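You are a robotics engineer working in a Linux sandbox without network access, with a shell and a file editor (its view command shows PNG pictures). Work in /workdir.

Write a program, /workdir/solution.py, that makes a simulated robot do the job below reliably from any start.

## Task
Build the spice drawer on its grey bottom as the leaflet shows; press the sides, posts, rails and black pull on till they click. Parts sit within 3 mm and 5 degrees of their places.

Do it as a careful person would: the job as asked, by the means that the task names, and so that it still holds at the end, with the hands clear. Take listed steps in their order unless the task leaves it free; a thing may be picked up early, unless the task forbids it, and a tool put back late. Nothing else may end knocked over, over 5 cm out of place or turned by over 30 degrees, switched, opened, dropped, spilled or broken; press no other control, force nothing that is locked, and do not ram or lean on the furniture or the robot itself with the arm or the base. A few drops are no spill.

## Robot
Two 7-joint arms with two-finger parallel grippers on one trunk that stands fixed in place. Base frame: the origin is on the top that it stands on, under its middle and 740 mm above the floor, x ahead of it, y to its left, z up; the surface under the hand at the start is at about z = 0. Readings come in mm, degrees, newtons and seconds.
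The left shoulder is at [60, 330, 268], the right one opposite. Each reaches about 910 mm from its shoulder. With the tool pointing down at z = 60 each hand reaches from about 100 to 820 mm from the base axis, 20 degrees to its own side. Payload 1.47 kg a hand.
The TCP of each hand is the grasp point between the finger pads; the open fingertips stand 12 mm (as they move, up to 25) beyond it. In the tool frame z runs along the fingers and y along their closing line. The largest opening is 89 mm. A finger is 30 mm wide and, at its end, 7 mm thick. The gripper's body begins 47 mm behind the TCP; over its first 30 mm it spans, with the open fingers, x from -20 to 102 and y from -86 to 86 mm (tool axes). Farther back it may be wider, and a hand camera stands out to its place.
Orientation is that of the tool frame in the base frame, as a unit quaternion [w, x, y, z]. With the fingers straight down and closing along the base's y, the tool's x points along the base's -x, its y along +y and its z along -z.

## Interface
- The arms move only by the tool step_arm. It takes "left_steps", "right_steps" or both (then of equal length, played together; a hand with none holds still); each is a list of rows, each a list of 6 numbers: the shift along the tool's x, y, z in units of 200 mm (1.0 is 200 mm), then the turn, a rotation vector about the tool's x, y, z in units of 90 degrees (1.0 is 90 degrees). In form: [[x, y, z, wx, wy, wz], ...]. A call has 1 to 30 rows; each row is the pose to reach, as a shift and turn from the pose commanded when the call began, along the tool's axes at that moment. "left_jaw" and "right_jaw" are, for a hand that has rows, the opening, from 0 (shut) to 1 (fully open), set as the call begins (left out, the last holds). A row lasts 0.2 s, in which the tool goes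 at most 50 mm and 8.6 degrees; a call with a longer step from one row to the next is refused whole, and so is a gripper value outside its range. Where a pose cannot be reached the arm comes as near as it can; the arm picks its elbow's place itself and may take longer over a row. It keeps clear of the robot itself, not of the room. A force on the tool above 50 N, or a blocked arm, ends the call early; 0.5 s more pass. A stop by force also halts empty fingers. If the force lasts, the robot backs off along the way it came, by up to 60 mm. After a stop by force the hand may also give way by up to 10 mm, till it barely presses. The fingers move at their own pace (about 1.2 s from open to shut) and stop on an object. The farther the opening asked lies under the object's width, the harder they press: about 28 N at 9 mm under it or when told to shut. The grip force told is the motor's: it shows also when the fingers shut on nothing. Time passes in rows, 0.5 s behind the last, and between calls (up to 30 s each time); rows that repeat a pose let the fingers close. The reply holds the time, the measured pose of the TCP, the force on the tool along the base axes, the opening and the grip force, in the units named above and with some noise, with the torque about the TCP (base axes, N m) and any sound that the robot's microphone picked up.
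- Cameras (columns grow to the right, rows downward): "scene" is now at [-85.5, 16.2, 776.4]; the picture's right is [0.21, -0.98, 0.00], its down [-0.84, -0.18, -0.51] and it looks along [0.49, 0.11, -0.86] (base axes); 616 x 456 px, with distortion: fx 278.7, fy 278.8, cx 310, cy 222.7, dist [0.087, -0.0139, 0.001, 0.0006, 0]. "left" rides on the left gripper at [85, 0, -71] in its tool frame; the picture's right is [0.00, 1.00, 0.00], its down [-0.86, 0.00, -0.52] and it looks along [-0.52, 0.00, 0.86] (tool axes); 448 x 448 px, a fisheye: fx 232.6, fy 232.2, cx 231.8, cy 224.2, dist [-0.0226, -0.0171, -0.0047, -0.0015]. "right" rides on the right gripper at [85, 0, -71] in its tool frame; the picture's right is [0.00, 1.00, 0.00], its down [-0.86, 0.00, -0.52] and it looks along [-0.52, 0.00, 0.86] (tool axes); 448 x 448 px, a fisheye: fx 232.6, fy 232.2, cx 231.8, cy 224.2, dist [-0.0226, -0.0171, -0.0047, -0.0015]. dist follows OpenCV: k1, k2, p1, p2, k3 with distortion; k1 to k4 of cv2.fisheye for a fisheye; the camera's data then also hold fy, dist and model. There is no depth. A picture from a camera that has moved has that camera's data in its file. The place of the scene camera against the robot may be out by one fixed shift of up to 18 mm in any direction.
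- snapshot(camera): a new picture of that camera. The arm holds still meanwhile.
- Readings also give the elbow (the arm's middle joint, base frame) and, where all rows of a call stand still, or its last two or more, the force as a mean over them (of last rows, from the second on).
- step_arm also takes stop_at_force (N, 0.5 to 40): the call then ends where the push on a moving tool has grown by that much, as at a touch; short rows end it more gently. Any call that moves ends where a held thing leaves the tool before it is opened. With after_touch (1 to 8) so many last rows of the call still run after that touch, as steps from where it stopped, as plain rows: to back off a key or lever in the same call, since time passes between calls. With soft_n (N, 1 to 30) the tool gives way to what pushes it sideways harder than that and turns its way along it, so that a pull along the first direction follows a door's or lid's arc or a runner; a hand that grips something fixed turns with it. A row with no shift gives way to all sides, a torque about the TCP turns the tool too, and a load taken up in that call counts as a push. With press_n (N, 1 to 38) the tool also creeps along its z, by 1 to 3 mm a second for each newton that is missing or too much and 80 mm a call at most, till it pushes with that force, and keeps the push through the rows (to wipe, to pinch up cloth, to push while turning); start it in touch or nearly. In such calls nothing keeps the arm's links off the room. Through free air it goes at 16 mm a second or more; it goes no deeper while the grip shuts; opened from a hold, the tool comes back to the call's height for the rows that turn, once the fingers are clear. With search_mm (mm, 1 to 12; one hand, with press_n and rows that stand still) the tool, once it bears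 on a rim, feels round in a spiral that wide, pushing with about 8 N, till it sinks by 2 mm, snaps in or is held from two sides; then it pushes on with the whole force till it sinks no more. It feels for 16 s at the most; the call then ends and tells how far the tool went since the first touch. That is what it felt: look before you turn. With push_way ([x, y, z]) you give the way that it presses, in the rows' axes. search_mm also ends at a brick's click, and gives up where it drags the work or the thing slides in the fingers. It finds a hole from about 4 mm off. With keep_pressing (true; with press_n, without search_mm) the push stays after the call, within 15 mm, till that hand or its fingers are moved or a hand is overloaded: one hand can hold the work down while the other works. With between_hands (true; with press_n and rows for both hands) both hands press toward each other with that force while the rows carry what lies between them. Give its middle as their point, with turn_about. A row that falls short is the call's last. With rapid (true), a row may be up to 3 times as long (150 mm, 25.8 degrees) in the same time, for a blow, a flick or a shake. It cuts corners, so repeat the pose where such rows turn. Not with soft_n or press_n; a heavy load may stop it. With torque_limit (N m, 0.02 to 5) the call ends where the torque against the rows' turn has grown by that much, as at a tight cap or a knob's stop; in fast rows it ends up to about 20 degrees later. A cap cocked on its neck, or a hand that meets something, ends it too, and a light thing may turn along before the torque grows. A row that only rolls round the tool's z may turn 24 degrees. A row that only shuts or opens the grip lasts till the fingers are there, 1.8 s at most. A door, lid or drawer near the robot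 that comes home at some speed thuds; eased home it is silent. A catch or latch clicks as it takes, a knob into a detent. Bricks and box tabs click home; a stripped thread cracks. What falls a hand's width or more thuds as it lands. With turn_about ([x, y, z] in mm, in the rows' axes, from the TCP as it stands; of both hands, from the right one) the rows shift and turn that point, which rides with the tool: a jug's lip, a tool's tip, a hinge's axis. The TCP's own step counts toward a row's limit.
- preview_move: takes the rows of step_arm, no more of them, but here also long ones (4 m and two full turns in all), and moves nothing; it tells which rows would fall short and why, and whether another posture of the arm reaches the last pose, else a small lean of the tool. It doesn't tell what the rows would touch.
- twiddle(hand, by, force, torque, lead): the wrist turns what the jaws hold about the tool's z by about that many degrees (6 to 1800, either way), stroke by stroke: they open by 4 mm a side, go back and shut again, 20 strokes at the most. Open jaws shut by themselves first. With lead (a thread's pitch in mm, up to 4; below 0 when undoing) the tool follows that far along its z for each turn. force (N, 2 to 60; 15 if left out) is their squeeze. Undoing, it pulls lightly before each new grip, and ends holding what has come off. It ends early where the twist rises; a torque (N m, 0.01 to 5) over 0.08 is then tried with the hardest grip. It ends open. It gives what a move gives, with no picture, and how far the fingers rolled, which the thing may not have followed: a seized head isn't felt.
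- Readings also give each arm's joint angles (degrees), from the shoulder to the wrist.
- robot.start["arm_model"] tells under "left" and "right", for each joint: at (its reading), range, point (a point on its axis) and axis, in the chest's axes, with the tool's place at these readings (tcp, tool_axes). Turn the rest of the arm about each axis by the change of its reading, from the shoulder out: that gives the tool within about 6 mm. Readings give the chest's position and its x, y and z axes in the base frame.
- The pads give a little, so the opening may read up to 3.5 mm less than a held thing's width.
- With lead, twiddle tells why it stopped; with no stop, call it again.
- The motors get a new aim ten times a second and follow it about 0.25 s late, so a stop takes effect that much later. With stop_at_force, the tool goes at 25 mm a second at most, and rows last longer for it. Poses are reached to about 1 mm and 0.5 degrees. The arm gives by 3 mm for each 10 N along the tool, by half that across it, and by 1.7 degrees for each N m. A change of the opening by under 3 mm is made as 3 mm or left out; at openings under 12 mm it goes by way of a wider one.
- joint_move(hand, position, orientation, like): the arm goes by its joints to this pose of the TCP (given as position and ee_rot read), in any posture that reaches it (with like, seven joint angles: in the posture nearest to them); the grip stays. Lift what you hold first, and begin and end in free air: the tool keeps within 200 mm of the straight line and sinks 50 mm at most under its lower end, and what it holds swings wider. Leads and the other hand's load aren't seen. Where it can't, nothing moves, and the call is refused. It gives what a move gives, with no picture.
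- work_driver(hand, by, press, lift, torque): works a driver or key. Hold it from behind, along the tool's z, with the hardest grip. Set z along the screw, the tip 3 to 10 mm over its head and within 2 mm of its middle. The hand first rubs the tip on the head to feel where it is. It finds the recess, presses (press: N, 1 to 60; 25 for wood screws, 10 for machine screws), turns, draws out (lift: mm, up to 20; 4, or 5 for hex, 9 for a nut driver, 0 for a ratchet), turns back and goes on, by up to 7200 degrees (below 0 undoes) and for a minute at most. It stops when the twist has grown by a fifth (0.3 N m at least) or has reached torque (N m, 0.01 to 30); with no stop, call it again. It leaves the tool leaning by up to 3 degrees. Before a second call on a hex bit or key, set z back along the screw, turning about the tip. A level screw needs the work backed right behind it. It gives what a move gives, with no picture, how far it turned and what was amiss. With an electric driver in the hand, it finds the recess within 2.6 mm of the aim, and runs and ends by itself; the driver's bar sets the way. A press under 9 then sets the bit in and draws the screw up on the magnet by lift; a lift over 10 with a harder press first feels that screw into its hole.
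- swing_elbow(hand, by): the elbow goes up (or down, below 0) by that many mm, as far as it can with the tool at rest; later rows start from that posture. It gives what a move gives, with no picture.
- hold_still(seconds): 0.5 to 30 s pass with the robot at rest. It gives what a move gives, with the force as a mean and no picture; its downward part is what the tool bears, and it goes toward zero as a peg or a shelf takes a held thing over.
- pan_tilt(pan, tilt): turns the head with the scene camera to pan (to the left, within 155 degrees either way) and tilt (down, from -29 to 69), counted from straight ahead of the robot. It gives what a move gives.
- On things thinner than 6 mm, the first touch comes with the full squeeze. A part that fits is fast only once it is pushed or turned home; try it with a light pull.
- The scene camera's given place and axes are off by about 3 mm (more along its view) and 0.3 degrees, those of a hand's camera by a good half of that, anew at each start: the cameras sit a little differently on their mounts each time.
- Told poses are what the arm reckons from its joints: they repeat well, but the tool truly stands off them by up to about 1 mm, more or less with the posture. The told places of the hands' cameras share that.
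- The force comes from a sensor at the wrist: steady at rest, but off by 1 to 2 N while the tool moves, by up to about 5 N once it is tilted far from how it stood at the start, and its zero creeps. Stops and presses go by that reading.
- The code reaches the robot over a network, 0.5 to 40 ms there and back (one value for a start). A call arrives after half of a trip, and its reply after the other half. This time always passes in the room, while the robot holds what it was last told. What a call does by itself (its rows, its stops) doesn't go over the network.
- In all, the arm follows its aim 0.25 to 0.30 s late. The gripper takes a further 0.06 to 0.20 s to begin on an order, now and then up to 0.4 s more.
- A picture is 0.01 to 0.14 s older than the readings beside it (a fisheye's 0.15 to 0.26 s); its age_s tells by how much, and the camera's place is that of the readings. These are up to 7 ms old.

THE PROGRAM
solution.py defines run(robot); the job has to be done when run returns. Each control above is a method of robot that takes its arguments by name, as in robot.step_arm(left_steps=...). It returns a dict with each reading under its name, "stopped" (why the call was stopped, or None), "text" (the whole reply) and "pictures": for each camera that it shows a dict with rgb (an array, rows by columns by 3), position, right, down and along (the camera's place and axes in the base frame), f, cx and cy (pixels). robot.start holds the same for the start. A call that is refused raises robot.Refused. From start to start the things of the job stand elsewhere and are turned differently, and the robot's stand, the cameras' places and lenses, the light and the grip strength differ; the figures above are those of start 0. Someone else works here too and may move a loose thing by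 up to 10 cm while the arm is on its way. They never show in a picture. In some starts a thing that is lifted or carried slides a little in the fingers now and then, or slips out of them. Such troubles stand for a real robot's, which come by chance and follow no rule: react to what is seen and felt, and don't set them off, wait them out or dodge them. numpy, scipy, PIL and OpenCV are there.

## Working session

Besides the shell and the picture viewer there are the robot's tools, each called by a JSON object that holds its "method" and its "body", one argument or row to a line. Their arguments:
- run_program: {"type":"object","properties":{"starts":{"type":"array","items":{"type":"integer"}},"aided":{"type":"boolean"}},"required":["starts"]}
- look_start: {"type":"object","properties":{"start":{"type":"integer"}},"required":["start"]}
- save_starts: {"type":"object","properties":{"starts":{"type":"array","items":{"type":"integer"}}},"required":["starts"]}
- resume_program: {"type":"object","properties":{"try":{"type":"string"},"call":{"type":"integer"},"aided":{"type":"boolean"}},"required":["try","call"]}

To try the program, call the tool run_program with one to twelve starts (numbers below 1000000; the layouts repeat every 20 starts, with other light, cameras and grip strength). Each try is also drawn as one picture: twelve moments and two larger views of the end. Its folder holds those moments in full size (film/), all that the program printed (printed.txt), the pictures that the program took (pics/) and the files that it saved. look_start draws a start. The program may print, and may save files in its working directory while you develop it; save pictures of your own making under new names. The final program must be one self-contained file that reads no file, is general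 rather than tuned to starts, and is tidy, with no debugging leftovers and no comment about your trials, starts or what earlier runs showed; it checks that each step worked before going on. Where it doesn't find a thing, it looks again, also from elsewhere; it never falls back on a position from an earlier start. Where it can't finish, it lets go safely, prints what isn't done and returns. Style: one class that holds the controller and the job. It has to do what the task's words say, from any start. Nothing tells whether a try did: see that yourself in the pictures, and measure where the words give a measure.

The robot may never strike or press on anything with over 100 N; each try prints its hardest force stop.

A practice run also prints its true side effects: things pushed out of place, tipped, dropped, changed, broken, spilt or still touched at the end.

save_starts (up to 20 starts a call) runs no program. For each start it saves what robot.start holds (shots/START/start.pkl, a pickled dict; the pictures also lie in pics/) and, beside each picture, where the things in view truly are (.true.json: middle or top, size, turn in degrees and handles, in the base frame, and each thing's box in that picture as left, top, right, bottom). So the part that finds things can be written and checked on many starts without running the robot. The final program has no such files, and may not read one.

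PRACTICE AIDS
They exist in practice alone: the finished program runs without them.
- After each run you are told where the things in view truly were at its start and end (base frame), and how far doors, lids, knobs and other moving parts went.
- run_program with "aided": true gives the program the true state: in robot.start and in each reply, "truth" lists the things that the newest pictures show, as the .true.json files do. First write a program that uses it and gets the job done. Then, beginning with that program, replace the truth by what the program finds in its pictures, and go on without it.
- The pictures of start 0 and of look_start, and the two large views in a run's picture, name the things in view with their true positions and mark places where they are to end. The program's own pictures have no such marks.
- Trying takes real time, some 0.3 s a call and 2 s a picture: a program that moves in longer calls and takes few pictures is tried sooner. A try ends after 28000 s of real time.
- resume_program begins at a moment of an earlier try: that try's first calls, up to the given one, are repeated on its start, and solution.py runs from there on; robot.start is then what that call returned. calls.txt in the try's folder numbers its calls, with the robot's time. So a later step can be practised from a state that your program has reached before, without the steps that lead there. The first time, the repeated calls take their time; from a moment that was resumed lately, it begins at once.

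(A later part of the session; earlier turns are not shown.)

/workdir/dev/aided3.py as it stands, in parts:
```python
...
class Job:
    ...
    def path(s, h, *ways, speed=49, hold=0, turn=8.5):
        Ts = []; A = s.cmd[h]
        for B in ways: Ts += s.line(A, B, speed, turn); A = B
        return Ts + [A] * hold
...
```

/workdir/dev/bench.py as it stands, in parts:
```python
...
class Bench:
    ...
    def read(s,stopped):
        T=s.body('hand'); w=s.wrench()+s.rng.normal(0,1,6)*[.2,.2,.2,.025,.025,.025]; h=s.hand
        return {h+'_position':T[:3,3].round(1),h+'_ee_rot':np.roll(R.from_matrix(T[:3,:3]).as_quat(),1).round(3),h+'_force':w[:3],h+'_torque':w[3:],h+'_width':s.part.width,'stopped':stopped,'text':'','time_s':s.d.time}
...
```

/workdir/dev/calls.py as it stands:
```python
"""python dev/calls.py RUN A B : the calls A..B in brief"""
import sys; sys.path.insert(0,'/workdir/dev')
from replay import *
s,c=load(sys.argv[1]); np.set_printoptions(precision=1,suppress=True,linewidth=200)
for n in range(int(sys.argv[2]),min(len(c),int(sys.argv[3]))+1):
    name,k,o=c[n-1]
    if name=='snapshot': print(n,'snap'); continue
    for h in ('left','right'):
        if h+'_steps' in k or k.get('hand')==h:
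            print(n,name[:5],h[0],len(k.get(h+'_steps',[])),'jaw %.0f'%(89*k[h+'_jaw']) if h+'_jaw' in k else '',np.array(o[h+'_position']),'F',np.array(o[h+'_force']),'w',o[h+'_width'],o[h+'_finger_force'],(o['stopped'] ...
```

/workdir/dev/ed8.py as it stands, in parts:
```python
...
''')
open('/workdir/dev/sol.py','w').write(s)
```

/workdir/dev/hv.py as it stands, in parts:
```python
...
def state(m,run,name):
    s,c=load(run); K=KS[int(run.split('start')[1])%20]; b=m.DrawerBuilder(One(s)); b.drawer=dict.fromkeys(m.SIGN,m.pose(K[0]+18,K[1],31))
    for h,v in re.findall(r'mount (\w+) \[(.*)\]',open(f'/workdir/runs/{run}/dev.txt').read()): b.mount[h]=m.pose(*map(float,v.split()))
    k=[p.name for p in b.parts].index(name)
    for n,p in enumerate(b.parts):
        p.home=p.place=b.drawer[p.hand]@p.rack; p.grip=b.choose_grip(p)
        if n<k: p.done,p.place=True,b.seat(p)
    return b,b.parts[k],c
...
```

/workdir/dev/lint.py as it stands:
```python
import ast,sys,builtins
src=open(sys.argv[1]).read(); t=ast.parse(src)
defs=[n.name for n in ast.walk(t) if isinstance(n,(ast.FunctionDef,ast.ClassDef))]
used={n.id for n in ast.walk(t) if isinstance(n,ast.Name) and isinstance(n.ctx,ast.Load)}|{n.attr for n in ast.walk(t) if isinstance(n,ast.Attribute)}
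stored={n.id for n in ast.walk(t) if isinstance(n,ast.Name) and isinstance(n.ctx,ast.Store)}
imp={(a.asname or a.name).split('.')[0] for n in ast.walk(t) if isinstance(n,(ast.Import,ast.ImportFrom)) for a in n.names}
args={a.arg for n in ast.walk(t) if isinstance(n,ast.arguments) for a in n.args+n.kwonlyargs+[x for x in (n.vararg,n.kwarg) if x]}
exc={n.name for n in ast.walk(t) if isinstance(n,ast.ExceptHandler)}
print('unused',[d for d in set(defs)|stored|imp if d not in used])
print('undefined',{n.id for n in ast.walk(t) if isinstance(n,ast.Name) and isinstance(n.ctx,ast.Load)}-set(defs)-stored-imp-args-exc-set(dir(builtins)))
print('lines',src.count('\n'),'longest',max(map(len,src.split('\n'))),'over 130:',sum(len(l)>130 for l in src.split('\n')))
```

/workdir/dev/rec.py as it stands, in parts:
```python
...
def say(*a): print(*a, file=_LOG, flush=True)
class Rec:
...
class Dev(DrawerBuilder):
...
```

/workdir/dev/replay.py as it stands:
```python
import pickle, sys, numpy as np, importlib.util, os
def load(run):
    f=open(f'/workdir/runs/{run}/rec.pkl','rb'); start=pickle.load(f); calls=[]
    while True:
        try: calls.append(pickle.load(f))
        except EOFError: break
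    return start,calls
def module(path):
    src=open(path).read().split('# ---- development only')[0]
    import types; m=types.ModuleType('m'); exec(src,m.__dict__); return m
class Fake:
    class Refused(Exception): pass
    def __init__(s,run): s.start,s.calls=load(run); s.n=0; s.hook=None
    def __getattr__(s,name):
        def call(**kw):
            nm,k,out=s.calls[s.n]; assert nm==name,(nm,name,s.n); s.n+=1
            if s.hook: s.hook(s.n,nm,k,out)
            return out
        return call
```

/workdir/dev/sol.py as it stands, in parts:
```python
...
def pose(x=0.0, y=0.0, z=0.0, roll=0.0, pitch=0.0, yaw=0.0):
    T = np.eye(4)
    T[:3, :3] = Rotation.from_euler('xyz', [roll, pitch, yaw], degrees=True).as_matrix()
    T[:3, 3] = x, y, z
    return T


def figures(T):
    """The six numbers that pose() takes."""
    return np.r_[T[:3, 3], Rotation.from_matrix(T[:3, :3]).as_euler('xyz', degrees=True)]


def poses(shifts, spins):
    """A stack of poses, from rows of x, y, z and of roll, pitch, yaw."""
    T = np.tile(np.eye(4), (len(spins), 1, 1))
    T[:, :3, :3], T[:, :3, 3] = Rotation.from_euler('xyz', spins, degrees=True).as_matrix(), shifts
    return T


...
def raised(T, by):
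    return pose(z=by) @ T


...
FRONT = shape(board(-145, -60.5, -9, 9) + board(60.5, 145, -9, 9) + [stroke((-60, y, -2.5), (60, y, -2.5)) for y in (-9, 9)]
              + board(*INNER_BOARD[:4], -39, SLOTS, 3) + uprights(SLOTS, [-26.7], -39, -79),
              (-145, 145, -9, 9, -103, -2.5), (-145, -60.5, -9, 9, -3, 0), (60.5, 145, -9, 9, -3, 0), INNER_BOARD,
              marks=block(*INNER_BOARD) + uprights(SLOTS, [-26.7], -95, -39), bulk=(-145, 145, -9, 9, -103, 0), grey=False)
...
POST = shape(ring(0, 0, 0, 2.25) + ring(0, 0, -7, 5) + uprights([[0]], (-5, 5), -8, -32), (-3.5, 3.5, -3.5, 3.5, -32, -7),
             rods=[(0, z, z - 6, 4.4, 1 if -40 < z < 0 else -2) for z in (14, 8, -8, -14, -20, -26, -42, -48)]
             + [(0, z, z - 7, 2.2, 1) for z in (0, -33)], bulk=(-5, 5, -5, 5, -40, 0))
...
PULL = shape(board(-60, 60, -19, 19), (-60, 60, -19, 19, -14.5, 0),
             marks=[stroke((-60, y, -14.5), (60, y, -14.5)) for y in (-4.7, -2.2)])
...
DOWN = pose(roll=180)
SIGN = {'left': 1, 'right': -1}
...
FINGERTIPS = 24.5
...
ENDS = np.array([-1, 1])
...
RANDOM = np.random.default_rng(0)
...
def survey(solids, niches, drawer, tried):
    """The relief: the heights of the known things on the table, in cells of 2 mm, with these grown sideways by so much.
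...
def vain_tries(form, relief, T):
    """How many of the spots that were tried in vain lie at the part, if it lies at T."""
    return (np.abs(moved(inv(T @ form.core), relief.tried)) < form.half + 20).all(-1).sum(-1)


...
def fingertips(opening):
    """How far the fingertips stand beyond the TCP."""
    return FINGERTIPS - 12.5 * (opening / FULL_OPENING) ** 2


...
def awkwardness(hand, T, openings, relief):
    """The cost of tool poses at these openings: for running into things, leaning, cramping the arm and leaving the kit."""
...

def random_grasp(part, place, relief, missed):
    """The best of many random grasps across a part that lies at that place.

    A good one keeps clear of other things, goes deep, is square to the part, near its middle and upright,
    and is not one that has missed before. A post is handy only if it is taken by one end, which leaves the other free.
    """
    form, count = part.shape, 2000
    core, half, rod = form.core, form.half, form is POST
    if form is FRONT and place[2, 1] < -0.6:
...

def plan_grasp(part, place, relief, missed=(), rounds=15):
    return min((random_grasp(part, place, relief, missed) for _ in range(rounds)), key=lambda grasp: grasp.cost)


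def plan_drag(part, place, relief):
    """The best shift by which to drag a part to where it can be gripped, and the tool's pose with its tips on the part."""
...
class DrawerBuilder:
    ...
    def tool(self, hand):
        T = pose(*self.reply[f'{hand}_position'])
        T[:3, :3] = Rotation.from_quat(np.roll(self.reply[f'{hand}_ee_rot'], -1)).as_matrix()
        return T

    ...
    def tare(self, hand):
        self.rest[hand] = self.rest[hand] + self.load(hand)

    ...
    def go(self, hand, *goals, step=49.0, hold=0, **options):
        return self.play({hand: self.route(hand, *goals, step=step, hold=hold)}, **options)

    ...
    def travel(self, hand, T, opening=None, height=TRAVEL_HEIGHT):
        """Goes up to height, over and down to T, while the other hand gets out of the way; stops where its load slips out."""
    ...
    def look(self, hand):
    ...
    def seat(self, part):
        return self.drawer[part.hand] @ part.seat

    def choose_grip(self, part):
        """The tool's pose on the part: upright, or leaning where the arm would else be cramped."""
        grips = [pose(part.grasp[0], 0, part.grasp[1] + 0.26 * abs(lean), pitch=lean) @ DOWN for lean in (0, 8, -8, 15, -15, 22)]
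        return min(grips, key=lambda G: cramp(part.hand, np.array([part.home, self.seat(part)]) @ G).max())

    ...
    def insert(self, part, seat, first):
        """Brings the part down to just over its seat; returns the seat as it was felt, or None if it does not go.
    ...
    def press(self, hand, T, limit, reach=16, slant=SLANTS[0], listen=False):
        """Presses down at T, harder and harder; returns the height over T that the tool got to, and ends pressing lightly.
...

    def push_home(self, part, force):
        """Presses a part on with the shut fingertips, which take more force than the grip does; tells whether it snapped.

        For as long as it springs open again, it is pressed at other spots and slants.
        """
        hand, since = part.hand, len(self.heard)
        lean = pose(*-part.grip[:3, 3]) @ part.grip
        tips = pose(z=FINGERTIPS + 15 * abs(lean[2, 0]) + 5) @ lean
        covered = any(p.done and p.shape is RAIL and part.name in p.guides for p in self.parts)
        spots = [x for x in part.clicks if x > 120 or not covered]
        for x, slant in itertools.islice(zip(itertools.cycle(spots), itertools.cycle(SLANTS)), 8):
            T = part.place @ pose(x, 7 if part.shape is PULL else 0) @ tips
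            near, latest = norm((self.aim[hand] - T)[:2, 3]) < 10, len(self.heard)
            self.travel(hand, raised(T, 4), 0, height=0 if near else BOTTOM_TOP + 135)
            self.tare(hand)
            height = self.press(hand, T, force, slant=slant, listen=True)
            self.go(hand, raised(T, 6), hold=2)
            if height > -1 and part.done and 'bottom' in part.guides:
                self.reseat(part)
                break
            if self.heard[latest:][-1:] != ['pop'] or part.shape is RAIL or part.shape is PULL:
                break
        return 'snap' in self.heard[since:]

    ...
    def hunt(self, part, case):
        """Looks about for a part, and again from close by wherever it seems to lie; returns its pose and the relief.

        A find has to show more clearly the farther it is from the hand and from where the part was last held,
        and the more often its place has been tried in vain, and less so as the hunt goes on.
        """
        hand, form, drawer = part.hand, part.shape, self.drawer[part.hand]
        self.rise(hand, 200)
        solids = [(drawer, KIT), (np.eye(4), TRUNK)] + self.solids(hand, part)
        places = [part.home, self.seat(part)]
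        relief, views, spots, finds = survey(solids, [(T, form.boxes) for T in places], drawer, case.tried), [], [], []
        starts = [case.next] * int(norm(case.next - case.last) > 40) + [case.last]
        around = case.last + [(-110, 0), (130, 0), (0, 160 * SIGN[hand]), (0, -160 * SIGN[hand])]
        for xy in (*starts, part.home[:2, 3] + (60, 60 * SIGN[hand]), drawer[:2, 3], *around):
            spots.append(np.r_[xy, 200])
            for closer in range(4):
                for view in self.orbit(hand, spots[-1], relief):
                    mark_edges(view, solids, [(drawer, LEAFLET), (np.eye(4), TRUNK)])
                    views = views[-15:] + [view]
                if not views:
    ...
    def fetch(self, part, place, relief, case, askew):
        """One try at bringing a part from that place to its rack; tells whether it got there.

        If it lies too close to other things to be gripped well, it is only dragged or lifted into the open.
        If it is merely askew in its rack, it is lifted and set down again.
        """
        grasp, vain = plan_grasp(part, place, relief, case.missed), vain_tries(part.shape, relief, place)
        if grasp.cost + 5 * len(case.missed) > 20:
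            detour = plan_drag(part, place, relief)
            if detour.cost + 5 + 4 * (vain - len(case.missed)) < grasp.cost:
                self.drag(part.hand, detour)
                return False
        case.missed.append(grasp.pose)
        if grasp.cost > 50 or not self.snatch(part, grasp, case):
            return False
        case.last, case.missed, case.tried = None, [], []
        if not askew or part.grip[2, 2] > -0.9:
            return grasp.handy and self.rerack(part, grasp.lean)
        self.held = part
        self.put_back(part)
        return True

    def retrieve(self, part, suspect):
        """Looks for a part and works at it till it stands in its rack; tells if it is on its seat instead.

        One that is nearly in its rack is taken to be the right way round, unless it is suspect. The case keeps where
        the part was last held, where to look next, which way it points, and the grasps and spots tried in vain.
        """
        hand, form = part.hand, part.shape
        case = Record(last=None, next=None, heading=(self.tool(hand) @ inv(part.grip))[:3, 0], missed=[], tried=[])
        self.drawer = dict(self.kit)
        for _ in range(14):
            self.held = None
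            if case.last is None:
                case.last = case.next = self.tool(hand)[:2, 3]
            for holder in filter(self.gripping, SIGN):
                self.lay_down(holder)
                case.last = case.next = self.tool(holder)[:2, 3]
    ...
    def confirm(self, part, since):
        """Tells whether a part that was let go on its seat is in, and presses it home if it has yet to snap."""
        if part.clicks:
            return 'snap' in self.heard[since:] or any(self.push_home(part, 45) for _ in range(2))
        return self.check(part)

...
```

```bash
cd /workdir; python - <<'EOF'
s=open('/workdir/dev/sol.py').read()
def rep(a,b):
    global s
    assert s.count(a)==1,(s.count(a),a); s=s.replace(a,b)
rep('''        grasp, vain = plan_grasp(part, place, relief, case.missed), vain_tries(part.shape, relief, place)
''','''        grasp = plan_grasp(part, place, relief, case.missed)
''')
rep('''            if detour.cost + 5 + 4 * (vain - len(case.missed)) < grasp.cost:
''','''            if detour.cost + 5 + 4 * (case.drags - len(case.missed)) < grasp.cost:
                case.drags += 1
''')
rep("case.last, case.missed, case.tried = None, [], []","case.last, case.missed, case.tried, case.drags = None, [], [], 0")
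rep("heading=(self.tool(hand) @ inv(part.grip))[:3, 0], missed=[], tried=[])","heading=(self.tool(hand) @ inv(part.grip))[:3, 0], missed=[], tried=[], drags=0)")
rep("which way it points, and the grasps and spots tried in vain.","which way it points, and what was tried in vain.")
rep('''        places = [part.home, self.seat(part)]
        relief, views, spots, finds = survey(solids, [(T, form.boxes) for T in places], drawer, case.tried), [], [], []
''','''        places, views, spots, finds = [part.home, self.seat(part)], [], [], []
        relief = survey(solids, [(T @ form.core, form.half[None, :, None] * ENDS) for T in places], drawer, case.tried)
''')
open('/workdir/dev/sol.py','w').write(s)
EOF
cat >> dev/rec.py <<'EOF'
def staged(robot, run, name):
    """A builder as it was in an earlier run when it worked on the named part."""
    KS = {2:(305,170),8:(305,170),9:(305,170),14:(305,170),15:(305,170),4:(355,20),19:(355,20),11:(355,70),18:(355,70),12:(305,220),13:(305,20),17:(305,70)}
    K = KS.get(int(run.split('start')[1]) % 20, (355, 120)); b = Dev(Rec(robot))
    b.kit = dict.fromkeys(SIGN, pose(K[0] + 18, K[1], 31)); b.drawer = dict(b.kit)
    for h, v in re.findall(r'mount (\w+) \[(.*)\]', open(f'/workdir/runs/{run}/dev.txt').read()): b.mount[h] = pose(*map(float, v.split()))
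    k = [p.name for p in b.parts].index(name)
    for n, p in enumerate(b.parts):
        p.home = p.place = b.drawer[p.hand] @ p.rack; p.grip = b.choose_grip(p)
        if n < k: p.done, p.place = True, b.seat(p); b.heard += ['snap'] * bool(p.clicks)
    return b, b.parts[k]
EOF
cat > dev/x11.py <<'EOF'

def run(robot):
    b, p = staged(robot, '043_start87', 'pull'); hand = p.hand
    p.place = b.seat(p); tips = pose(z=FINGERTIPS + 5) @ DOWN
    for x, y, slant in [(0, 7, (0, 0)), (0, 7, (0, 0.2)), (0, 7, (0, -0.2)), (0, 7, (0.2, 0)), (0, 7, (-0.2, 0)), (35, 7, (0, 0)), (-35, 7, (0, 0)), (0, 1, (0, 0)), (0, 13, (0, 0))]:
        T = p.place @ pose(x, y) @ tips; n = len(b.heard); say('TRY', x, y, slant)
        b.travel(hand, raised(T, 4), 0, height=0); b.tare(hand)
        b.press(hand, T, 45, slant=np.array(slant), listen=True); b.go(hand, raised(T, 6), hold=2)
        if 'snap' in b.heard[n:]: break
    b.go(hand, raised(T, 60)); b.look(hand)
EOF
cat dev/sol.py dev/rec.py dev/x11.py > solution.py; python dev/calls.py 043_start87 938 944 | cut -c1-100; python dev/lint.py dev/sol.py
```

```text
938 step_ r 3  [225.  108.6 130.7] F [ 0.   0.3 10.8] w 37.6 28.3  
939 step_ r 2  [225.  108.6 130.2] F [ 0.1 -0.7 16.2] w 37.6 27.9  
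940 step_ r 2  [225.  108.6 130.6] F [1.1 0.1 4. ] w 37.6 28.2  
941 step_ r 1 jaw 52 [225.  108.6 130.5] F [ 0.9 -0.1 -0.5] w 51.7 0.2  
942 step_ r 1  [225.1 108.1 168.2] F [ 1.  -0.2 -0.3] w 51.7 0.1  
943 step_ r 5 jaw 0 [231.8 118.3 159.3] F [ 0.4 -0.1 -0.5] w 0.0 15.5  
944 step_ r 3  [232.  118.3 153.2] F [ 0.2  0.3 -0.1] w 0.0 14.9  
unused ['_', '__init__']
undefined set()
lines 1474 longest 130 over 130: 0
```

{"method": "resume_program", "body": {
  "try": "043_start87",
  "call": 942,
  "aided": true
}}

```text
start 87: the program ran to its end; ended at 1321 s after 11 calls; force stops 0; side effects: none; picture: runs/044_start87/film.png
truly, at the start (base frame, mm): drawer back middle [355.0, -232.0, 43.0], turned 0.0 degrees; oak drawer front middle [355.0, 549.0, 71.0], turned 180.0 degrees; oak divider middle [355.0, 352.0, 38.0], turned 0.0 degrees; oak divider middle [355.0, 392.0, 38.0], turned 0.0 degrees; oak divider middle [355.0, 432.0, 38.0], turned 0.0 degrees; walnut divider middle [355.0, -112.0, 38.0], turned 0.0 degrees; walnut divider middle [355.0, -152.0, 38.0], turned 0.0 degrees; walnut divider middle [355.0, -192.0, 38.0], turned 0.0 degrees; left drawer side middle [355.0, 310.0, 50.0], turned -90.0 degrees; right drawer side middle [355.0, -70.0, 50.0], turned -90.0 degrees; rail post middle [445.0, 485.0, 39.0], turned -90.0 degrees; rail post middle [490.0, 485.0, 39.0], turned -90.0 degrees; rail post middle [405.0, -285.0, 39.0], turned -90.0 degrees; rail post middle [460.0, -285.0, 39.0], turned -90.0 degrees; gallery rail middle [305.0, 483.0, 34.0], turned -90.0 degrees; gallery rail middle [305.0, -332.0, 34.0], turned -90.0 degrees
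truly, at the end (base frame, mm): drawer back middle [491.0, 119.0, 59.0], turned -90.0 degrees; oak drawer front middle [242.0, 119.0, 74.0], turned -90.0 degrees; oak divider middle [372.0, 61.0, 54.0], turned 0.0 degrees; oak divider middle [372.0, 119.0, 54.0], turned 0.0 degrees; oak divider middle [372.0, 178.0, 54.0], turned 0.0 degrees; walnut divider middle [429.0, 119.0, 54.0], turned -90.0 degrees; walnut divider middle [372.0, 119.0, 54.0], turned -90.0 degrees; walnut divider middle [316.0, 119.0, 54.0], turned -90.0 degrees; left drawer side middle [373.0, 243.0, 54.0], turned -90.0 degrees; right drawer side middle [373.0, -5.0, 54.0], turned -90.0 degrees; rail post middle [288.0, 243.0, 99.0], turned -90.0 degrees; rail post middle [458.0, 243.0, 99.0], turned -90.0 degrees; rail post middle [288.0, -5.0, 99.0], turned -134.0 degrees; rail post middle [458.0, -5.0, 99.0], turned -89.0 degrees; gallery rail middle [373.0, 243.0, 118.0], turned -90.0 degrees; gallery rail middle [373.0, -5.0, 118.0], turned 90.0 degrees
```

```bash
cd /workdir; sed -E 's/ +/ /g' runs/044_start87/dev.txt | head -40; ls runs/044_start87/pics | tail -3
```

```text
TRY 0 7 (0, 0)
 #2 press [-0.2 -1.1 -1.7] [0.2 0.2 0.6]
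 #3 press [-0.2 -1.1 -3.6] [-0.3 -0.3 1.6]
 #4 press [-0.2 -0.6 -4.1] [0.1 0.8 4.6]
 #5 press [-0.2 -0.3 -4.4] [-0.4 -0.9 11.5]
 #6 press [-0.3 -0.3 -4.6] [-0.5 -3.1 19.4]
 heard snap 1318.0
 #7 press [-0.4 -0.7 -5.6] [ 0.1 -2.1 22.5]
1011_right.json
1011_right.png
```

```bash
cd /workdir; python - <<'EOF'
s=open('/workdir/dev/sol.py').read()
def rep(a,b):
    global s
    assert s.count(a)==1,(s.count(a),a); s=s.replace(a,b)
rep("    def push_home(self, part, force):","    def push_home(self, part, force, aside=0):")
rep("            T = part.place @ pose(x, 7 if part.shape is PULL else 0) @ tips","            T = part.place @ pose(x + 2 * aside, 7 * (part.shape is PULL) + aside) @ tips")
rep("any(self.push_home(part, 45) for _ in range(2))","any(self.push_home(part, 45, aside) for aside in (0, 2, -2, 4, -4))")
open('/workdir/dev/sol.py','w').write(s)
EOF
cat > /tmp/t.py <<'EOF'
import sys,time,resource; sys.path.insert(0,'/workdir/dev')
from hv import *
import warnings; warnings.filterwarnings('ignore')
m=module('/workdir/dev/sol.py')
for run,name,qs in (('043_start83','post 1',[(55,-366,-11,0,0,73),(48,-364,-11,0,0,73)]),('043_start83','post 3',[(46,384,-11,0,0,-54),(53,394,-11,0,0,-52)]),('043_start88','post 2',[(89,-153,-11,0,0,-115),(95,-157,-11,0,0,76)]),('043_start85','post 3',[(38,370,-11,0,0,117)]),('038_start65','post 2',[(142,-147,-11,0,0,-6)]),('039_start68','post 1',[(-90,-251,-11,0,0,-49),(-20,-206,-11,0,0,0),(-20,-150,-11,0,0,0),(0,-137,-11,0,0,0),(-98,-300,-11,0,0,90)])):
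    b,p,c=state(m,run,name); D=b.drawer[p.hand]; form=p.shape
    solids=[(D,m.KIT),(np.eye(4),m.TRUNK)]+b.solids(p.hand,p)
    relief=m.survey(solids,[(T@form.core,form.half[None,:,None]*m.ENDS) for T in (p.home,b.seat(p))],D,[])
    for q in qs:
        place=D@m.pose(*q)@m.inv(form.core); t=time.time(); g=m.plan_grasp(p,place,relief); t1=time.time()-t
        G=m.inv(form.core)@g.grip
        txt=''
        if g.cost>20: d=m.plan_drag(p,place,relief); txt='drag %s %.1f'%(d.shift.round(),d.cost)
        print(run,name,q,'cost %.1f handy %d open %.0f depth %.1f lean %.0f'%(g.cost,g.handy,g.opening,g.depth,g.lean),m.figures(m.inv(D)@g.pose@m.DOWN).round(),'%.1fs'%t1,txt)
print(resource.getrusage(0).ru_maxrss/1e3)
EOF
python /tmp/t.py
```

```text
043_start83 post 1 (55, -366, -11, 0, 0, 73) cost 24.2 handy 0 open 26 depth 6.7 lean 0 [  51. -384.   12.    5.    0.   73.] 2.3s drag [-10.   1.  -0.] 14.7
043_start83 post 1 (48, -364, -11, 0, 0, 73) cost 15.5 handy 1 open 23 depth 7.6 lean 0 [  41. -378.   11.    6.    0. -107.] 2.3s 
043_start83 post 3 (46, 384, -11, 0, 0, -54) cost 19.1 handy 0 open 30 depth 9.9 lean 0 [ 36. 399.   8.  -2.   0. -54.] 2.1s 
043_start83 post 3 (53, 394, -11, 0, 0, -52) cost 21.6 handy 0 open 15 depth 8.4 lean 0 [ 42. 408.  10.  -0.   0. -52.] 2.1s drag [-9.  7. -0.] 13.8
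043_start88 post 2 (89, -153, -11, 0, 0, -115) cost 26.6 handy 0 open 26 depth 6.9 lean 10 [  88. -161.   11.   -8.   10. -116.] 2.2s drag [ 7. -6. -0.] 25.0
043_start88 post 2 (95, -157, -11, 0, 0, 76) cost 16.1 handy 0 open 28 depth 9.0 lean 0 [  95. -162.    9.   -4.    0. -104.] 2.3s 
043_start85 post 3 (38, 370, -11, 0, 0, 117) cost 69.7 handy 1 open 27 depth 7.2 lean 20 [ 32. 392.   9.  13.  20. 122.] 2.2s drag [ 5. 18.  0.] 12.7
038_start65 post 2 (142, -147, -11, 0, 0, -6) cost 9.8 handy 1 open 31 depth 10.2 lean 0 [ 157. -148.    8.   -1.    0.   -6.] 2.2s 
039_start68 post 1 (-90, -251, -11, 0, 0, -49) cost 18.3 handy 1 open 16 depth 7.5 lean 0 [ -79. -261.   11.   -6.    0.  -49.] 2.2s 
039_start68 post 1 (-20, -206, -11, 0, 0, 0) cost 34.9 handy 1 open 27 depth 3.5 lean 0 [  -6. -217.   13.   25.    0.    0.] 2.0s drag [-10. -23.   0.] 12.8
039_start68 post 1 (-20, -150, -11, 0, 0, 0) cost 28.2 handy 1 open 17 depth 5.9 lean 0 [  -5. -159.   11.   21.    0.    0.] 2.2s drag [-0. -7. -0.] 30.5
039_start68 post 1 (0, -137, -11, 0, 0, 0) cost 98.0 handy 1 open 29 depth 20.6 lean 0 [  15. -137.   -2.   -1.    0.    0.] 2.2s drag [-19. -24.  -0.] 40.6
039_start68 post 1 (-98, -300, -11, 0, 0, 90) cost 34.6 handy 1 open 28 depth 5.4 lean 0 [ -88. -285.   11.   25.    0.   90.] 2.2s drag [ 18. -13.  -0.] 14.2
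820.292
```

```bash
cd /workdir; python - <<'EOF'
s=open('/workdir/dev/sol.py').read()
def rep(a,b):
    global s
    assert s.count(a)==1,(s.count(a),a); s=s.replace(a,b)
def between(a,b,new):
    global s
    i=s.index(a); j=s.index(b,i); s=s[:i]+new+s[j:]
between('def random_grasp(','def plan_grasp(','''def random_grasp(part, place, relief, missed, endwise):
    """The best of many random grasps across a part that lies at that place; a post can also be taken endwise.

    A good one keeps clear of other things, goes deep, is square to the part, near its middle and upright,
    and is not one that has missed before. A post is handy only if it is held near one end, with the other free.
    """
    form, count = part.shape, 2000
    core, half, rod = form.core, form.half, form is POST
    if form is FRONT and place[2, 1] < -0.6:
        core, half = pose(0, -18, -67), np.array([120, 9, 28])
    if rod:
        place = pose(*figures(place @ core) * [1, 1, 1, 0, 1, 1]) @ DOWN @ inv(core)
        core, half = core @ pose(yaw=90 * endwise), half[[1, 0, 2]] if endwise else half

    def evenly(low, high):
        return RANDOM.uniform(low, high, count)

    def sometimes(limit):
        return evenly(-limit, limit) * (evenly(0, 1) < 0.6)

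    face, flip, lean = RANDOM.integers(0, 1 if rod else 4, count), RANDOM.integers(0, 2, count), np.abs(sometimes(22))
    skew, offset = sometimes(35), evenly(-1, 1) * (14 if endwise else 23) if rod else sometimes(0.4 * half[0])
    handy = (np.abs(offset - 15.5) < 2.5) & (not endwise) | (not rod)
    slant = np.radians(np.abs(skew)) * (endwise or not rod)
    across, along = half[1 + face % 2], half[2 - face % 2]
    near = np.minimum(along, 8)
    width, spare, depth = 2 * (across * np.cos(slant) + near * np.sin(slant)), evenly(4, 22), evenly(3, 22) + 2 * rod
    beyond = depth + across * np.sin(slant) - near * np.cos(slant) - fingertips(2 * across)
    X, Y, Z = np.eye(3)[:, None]
    pivot = core @ poses(0, 90 * face[:, None] * X) @ poses((near - along)[:, None] * Z, 180 * flip[:, None] * Z)
    square = poses(offset[:, None] * X, -lean[:, None] * Y) @ poses(beyond[:, None] * Z, np.zeros((count, 3)))
    T = place @ pivot @ poses(0, skew[:, None] * X) @ square
    before = T @ poses(-(depth + 4)[:, None] * Z, np.zeros((count, 3)))
    cost = np.maximum(awkwardness(part.hand, T, (width + spare, 2 * across + 2), relief),
                      awkwardness(part.hand, before, [width + spare], relief))
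    depth -= 4 * rod
    cost += 16 * np.exp(-depth / 5) + 12 * np.exp(-spare / 6) + np.abs(skew) / 5.7 + lean / 8
    cost += np.abs(offset) * (0.05 + form.half.prod() / 4e5) + (5 + 3 * endwise) * ~handy + flip * (not rod)
    for M in missed:
        cost += 8 * np.exp(-norm(T[:, :3, 3] - M[:3, 3], axis=1) / 15 - norm(T[:, :3, :3] - M[:3, :3], axis=(1, 2)))
    best = cost.argmin()
    return Record(pose=T[best], before=before[best], opening=(width + spare)[best], width=2 * across[best], depth=depth[best],
                  lean=lean[best], slant=slant[best], grip=pivot[best] @ square[best], handy=handy[best], cost=cost[best])


''')
rep("    return min((random_grasp(part, place, relief, missed) for _ in range(rounds)), key=lambda grasp: grasp.cost)",
"    grasps = [random_grasp(part, place, relief, missed, part.shape is POST and n % 3 == 2) for n in range(rounds)]\n    return min(grasps, key=lambda grasp: grasp.cost)")
open('/workdir/dev/sol.py','w').write(s)
EOF
sed -i "s/open %.0f depth/w %.0f open %.0f depth/; s/g.handy,g.opening/g.handy,g.width,g.opening/" /tmp/t.py; cp /tmp/t.py dev/g2.py; python dev/g2.py
```

```text
043_start83 post 1 (55, -366, -11, 0, 0, 73) cost 12.9 handy 1 w 10 open 29 depth 5.7 lean 1 [  50. -384.    9.   -0.    1. -107.] 2.6s 
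043_start83 post 1 (48, -364, -11, 0, 0, 73) cost 12.5 handy 1 w 10 open 27 depth 6.0 lean 0 [  43. -381.    8.    0.    0. -107.] 2.5s 
043_start83 post 3 (46, 384, -11, 0, 0, -54) cost 11.9 handy 0 w 10 open 24 depth 6.1 lean 0 [ 34. 400.   8.  -0.   0. -54.] 2.4s 
043_start83 post 3 (53, 394, -11, 0, 0, -52) cost 15.3 handy 0 w 10 open 17 depth 5.8 lean 1 [ 40. 410.   9.  -0.   1. -52.] 2.4s 
043_start88 post 2 (89, -153, -11, 0, 0, -115) cost 25.5 handy 0 w 10 open 30 depth 1.7 lean 13 [  84. -163.   12.    0.   13. -115.] 2.3s drag [-8. -3. -0.] 28.1
043_start88 post 2 (95, -157, -11, 0, 0, 76) cost 13.9 handy 0 w 10 open 26 depth 5.0 lean 0 [  94. -162.    9.    0.    0. -104.] 2.4s 
043_start85 post 3 (38, 370, -11, 0, 0, 117) cost 13.5 handy 0 w 40 open 62 depth 6.0 lean 0 [ 32. 367.   6.  -0.   0.  27.] 2.1s 
038_start65 post 2 (142, -147, -11, 0, 0, -6) cost 6.7 handy 1 w 10 open 29 depth 6.2 lean 0 [ 160. -149.    8.   -0.    0.   -6.] 2.2s 
039_start68 post 1 (-90, -251, -11, 0, 0, -49) cost 13.8 handy 1 w 10 open 21 depth 5.9 lean 0 [ -78. -264.    8.   -0.    0.  -49.] 2.3s 
039_start68 post 1 (-20, -206, -11, 0, 0, 0) cost 16.0 handy 0 w 40 open 58 depth 6.1 lean 0 [ -20. -219.    6.   -0.   -0.  -90.] 2.3s 
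039_start68 post 1 (-20, -150, -11, 0, 0, 0) cost 13.8 handy 0 w 40 open 58 depth 6.1 lean 0 [ -20. -160.    6.   -0.   -0.  -90.] 2.3s 
039_start68 post 1 (0, -137, -11, 0, 0, 0) cost 18.2 handy 0 w 40 open 50 depth 4.4 lean 4 [   0. -152.    8.   -0.    4.  -90.] 2.4s 
039_start68 post 1 (-98, -300, -11, 0, 0, 90) cost 15.0 handy 0 w 40 open 52 depth 6.2 lean 0 [ -85. -300.    6.   -0.    0.    0.] 2.4s 
819.928
```

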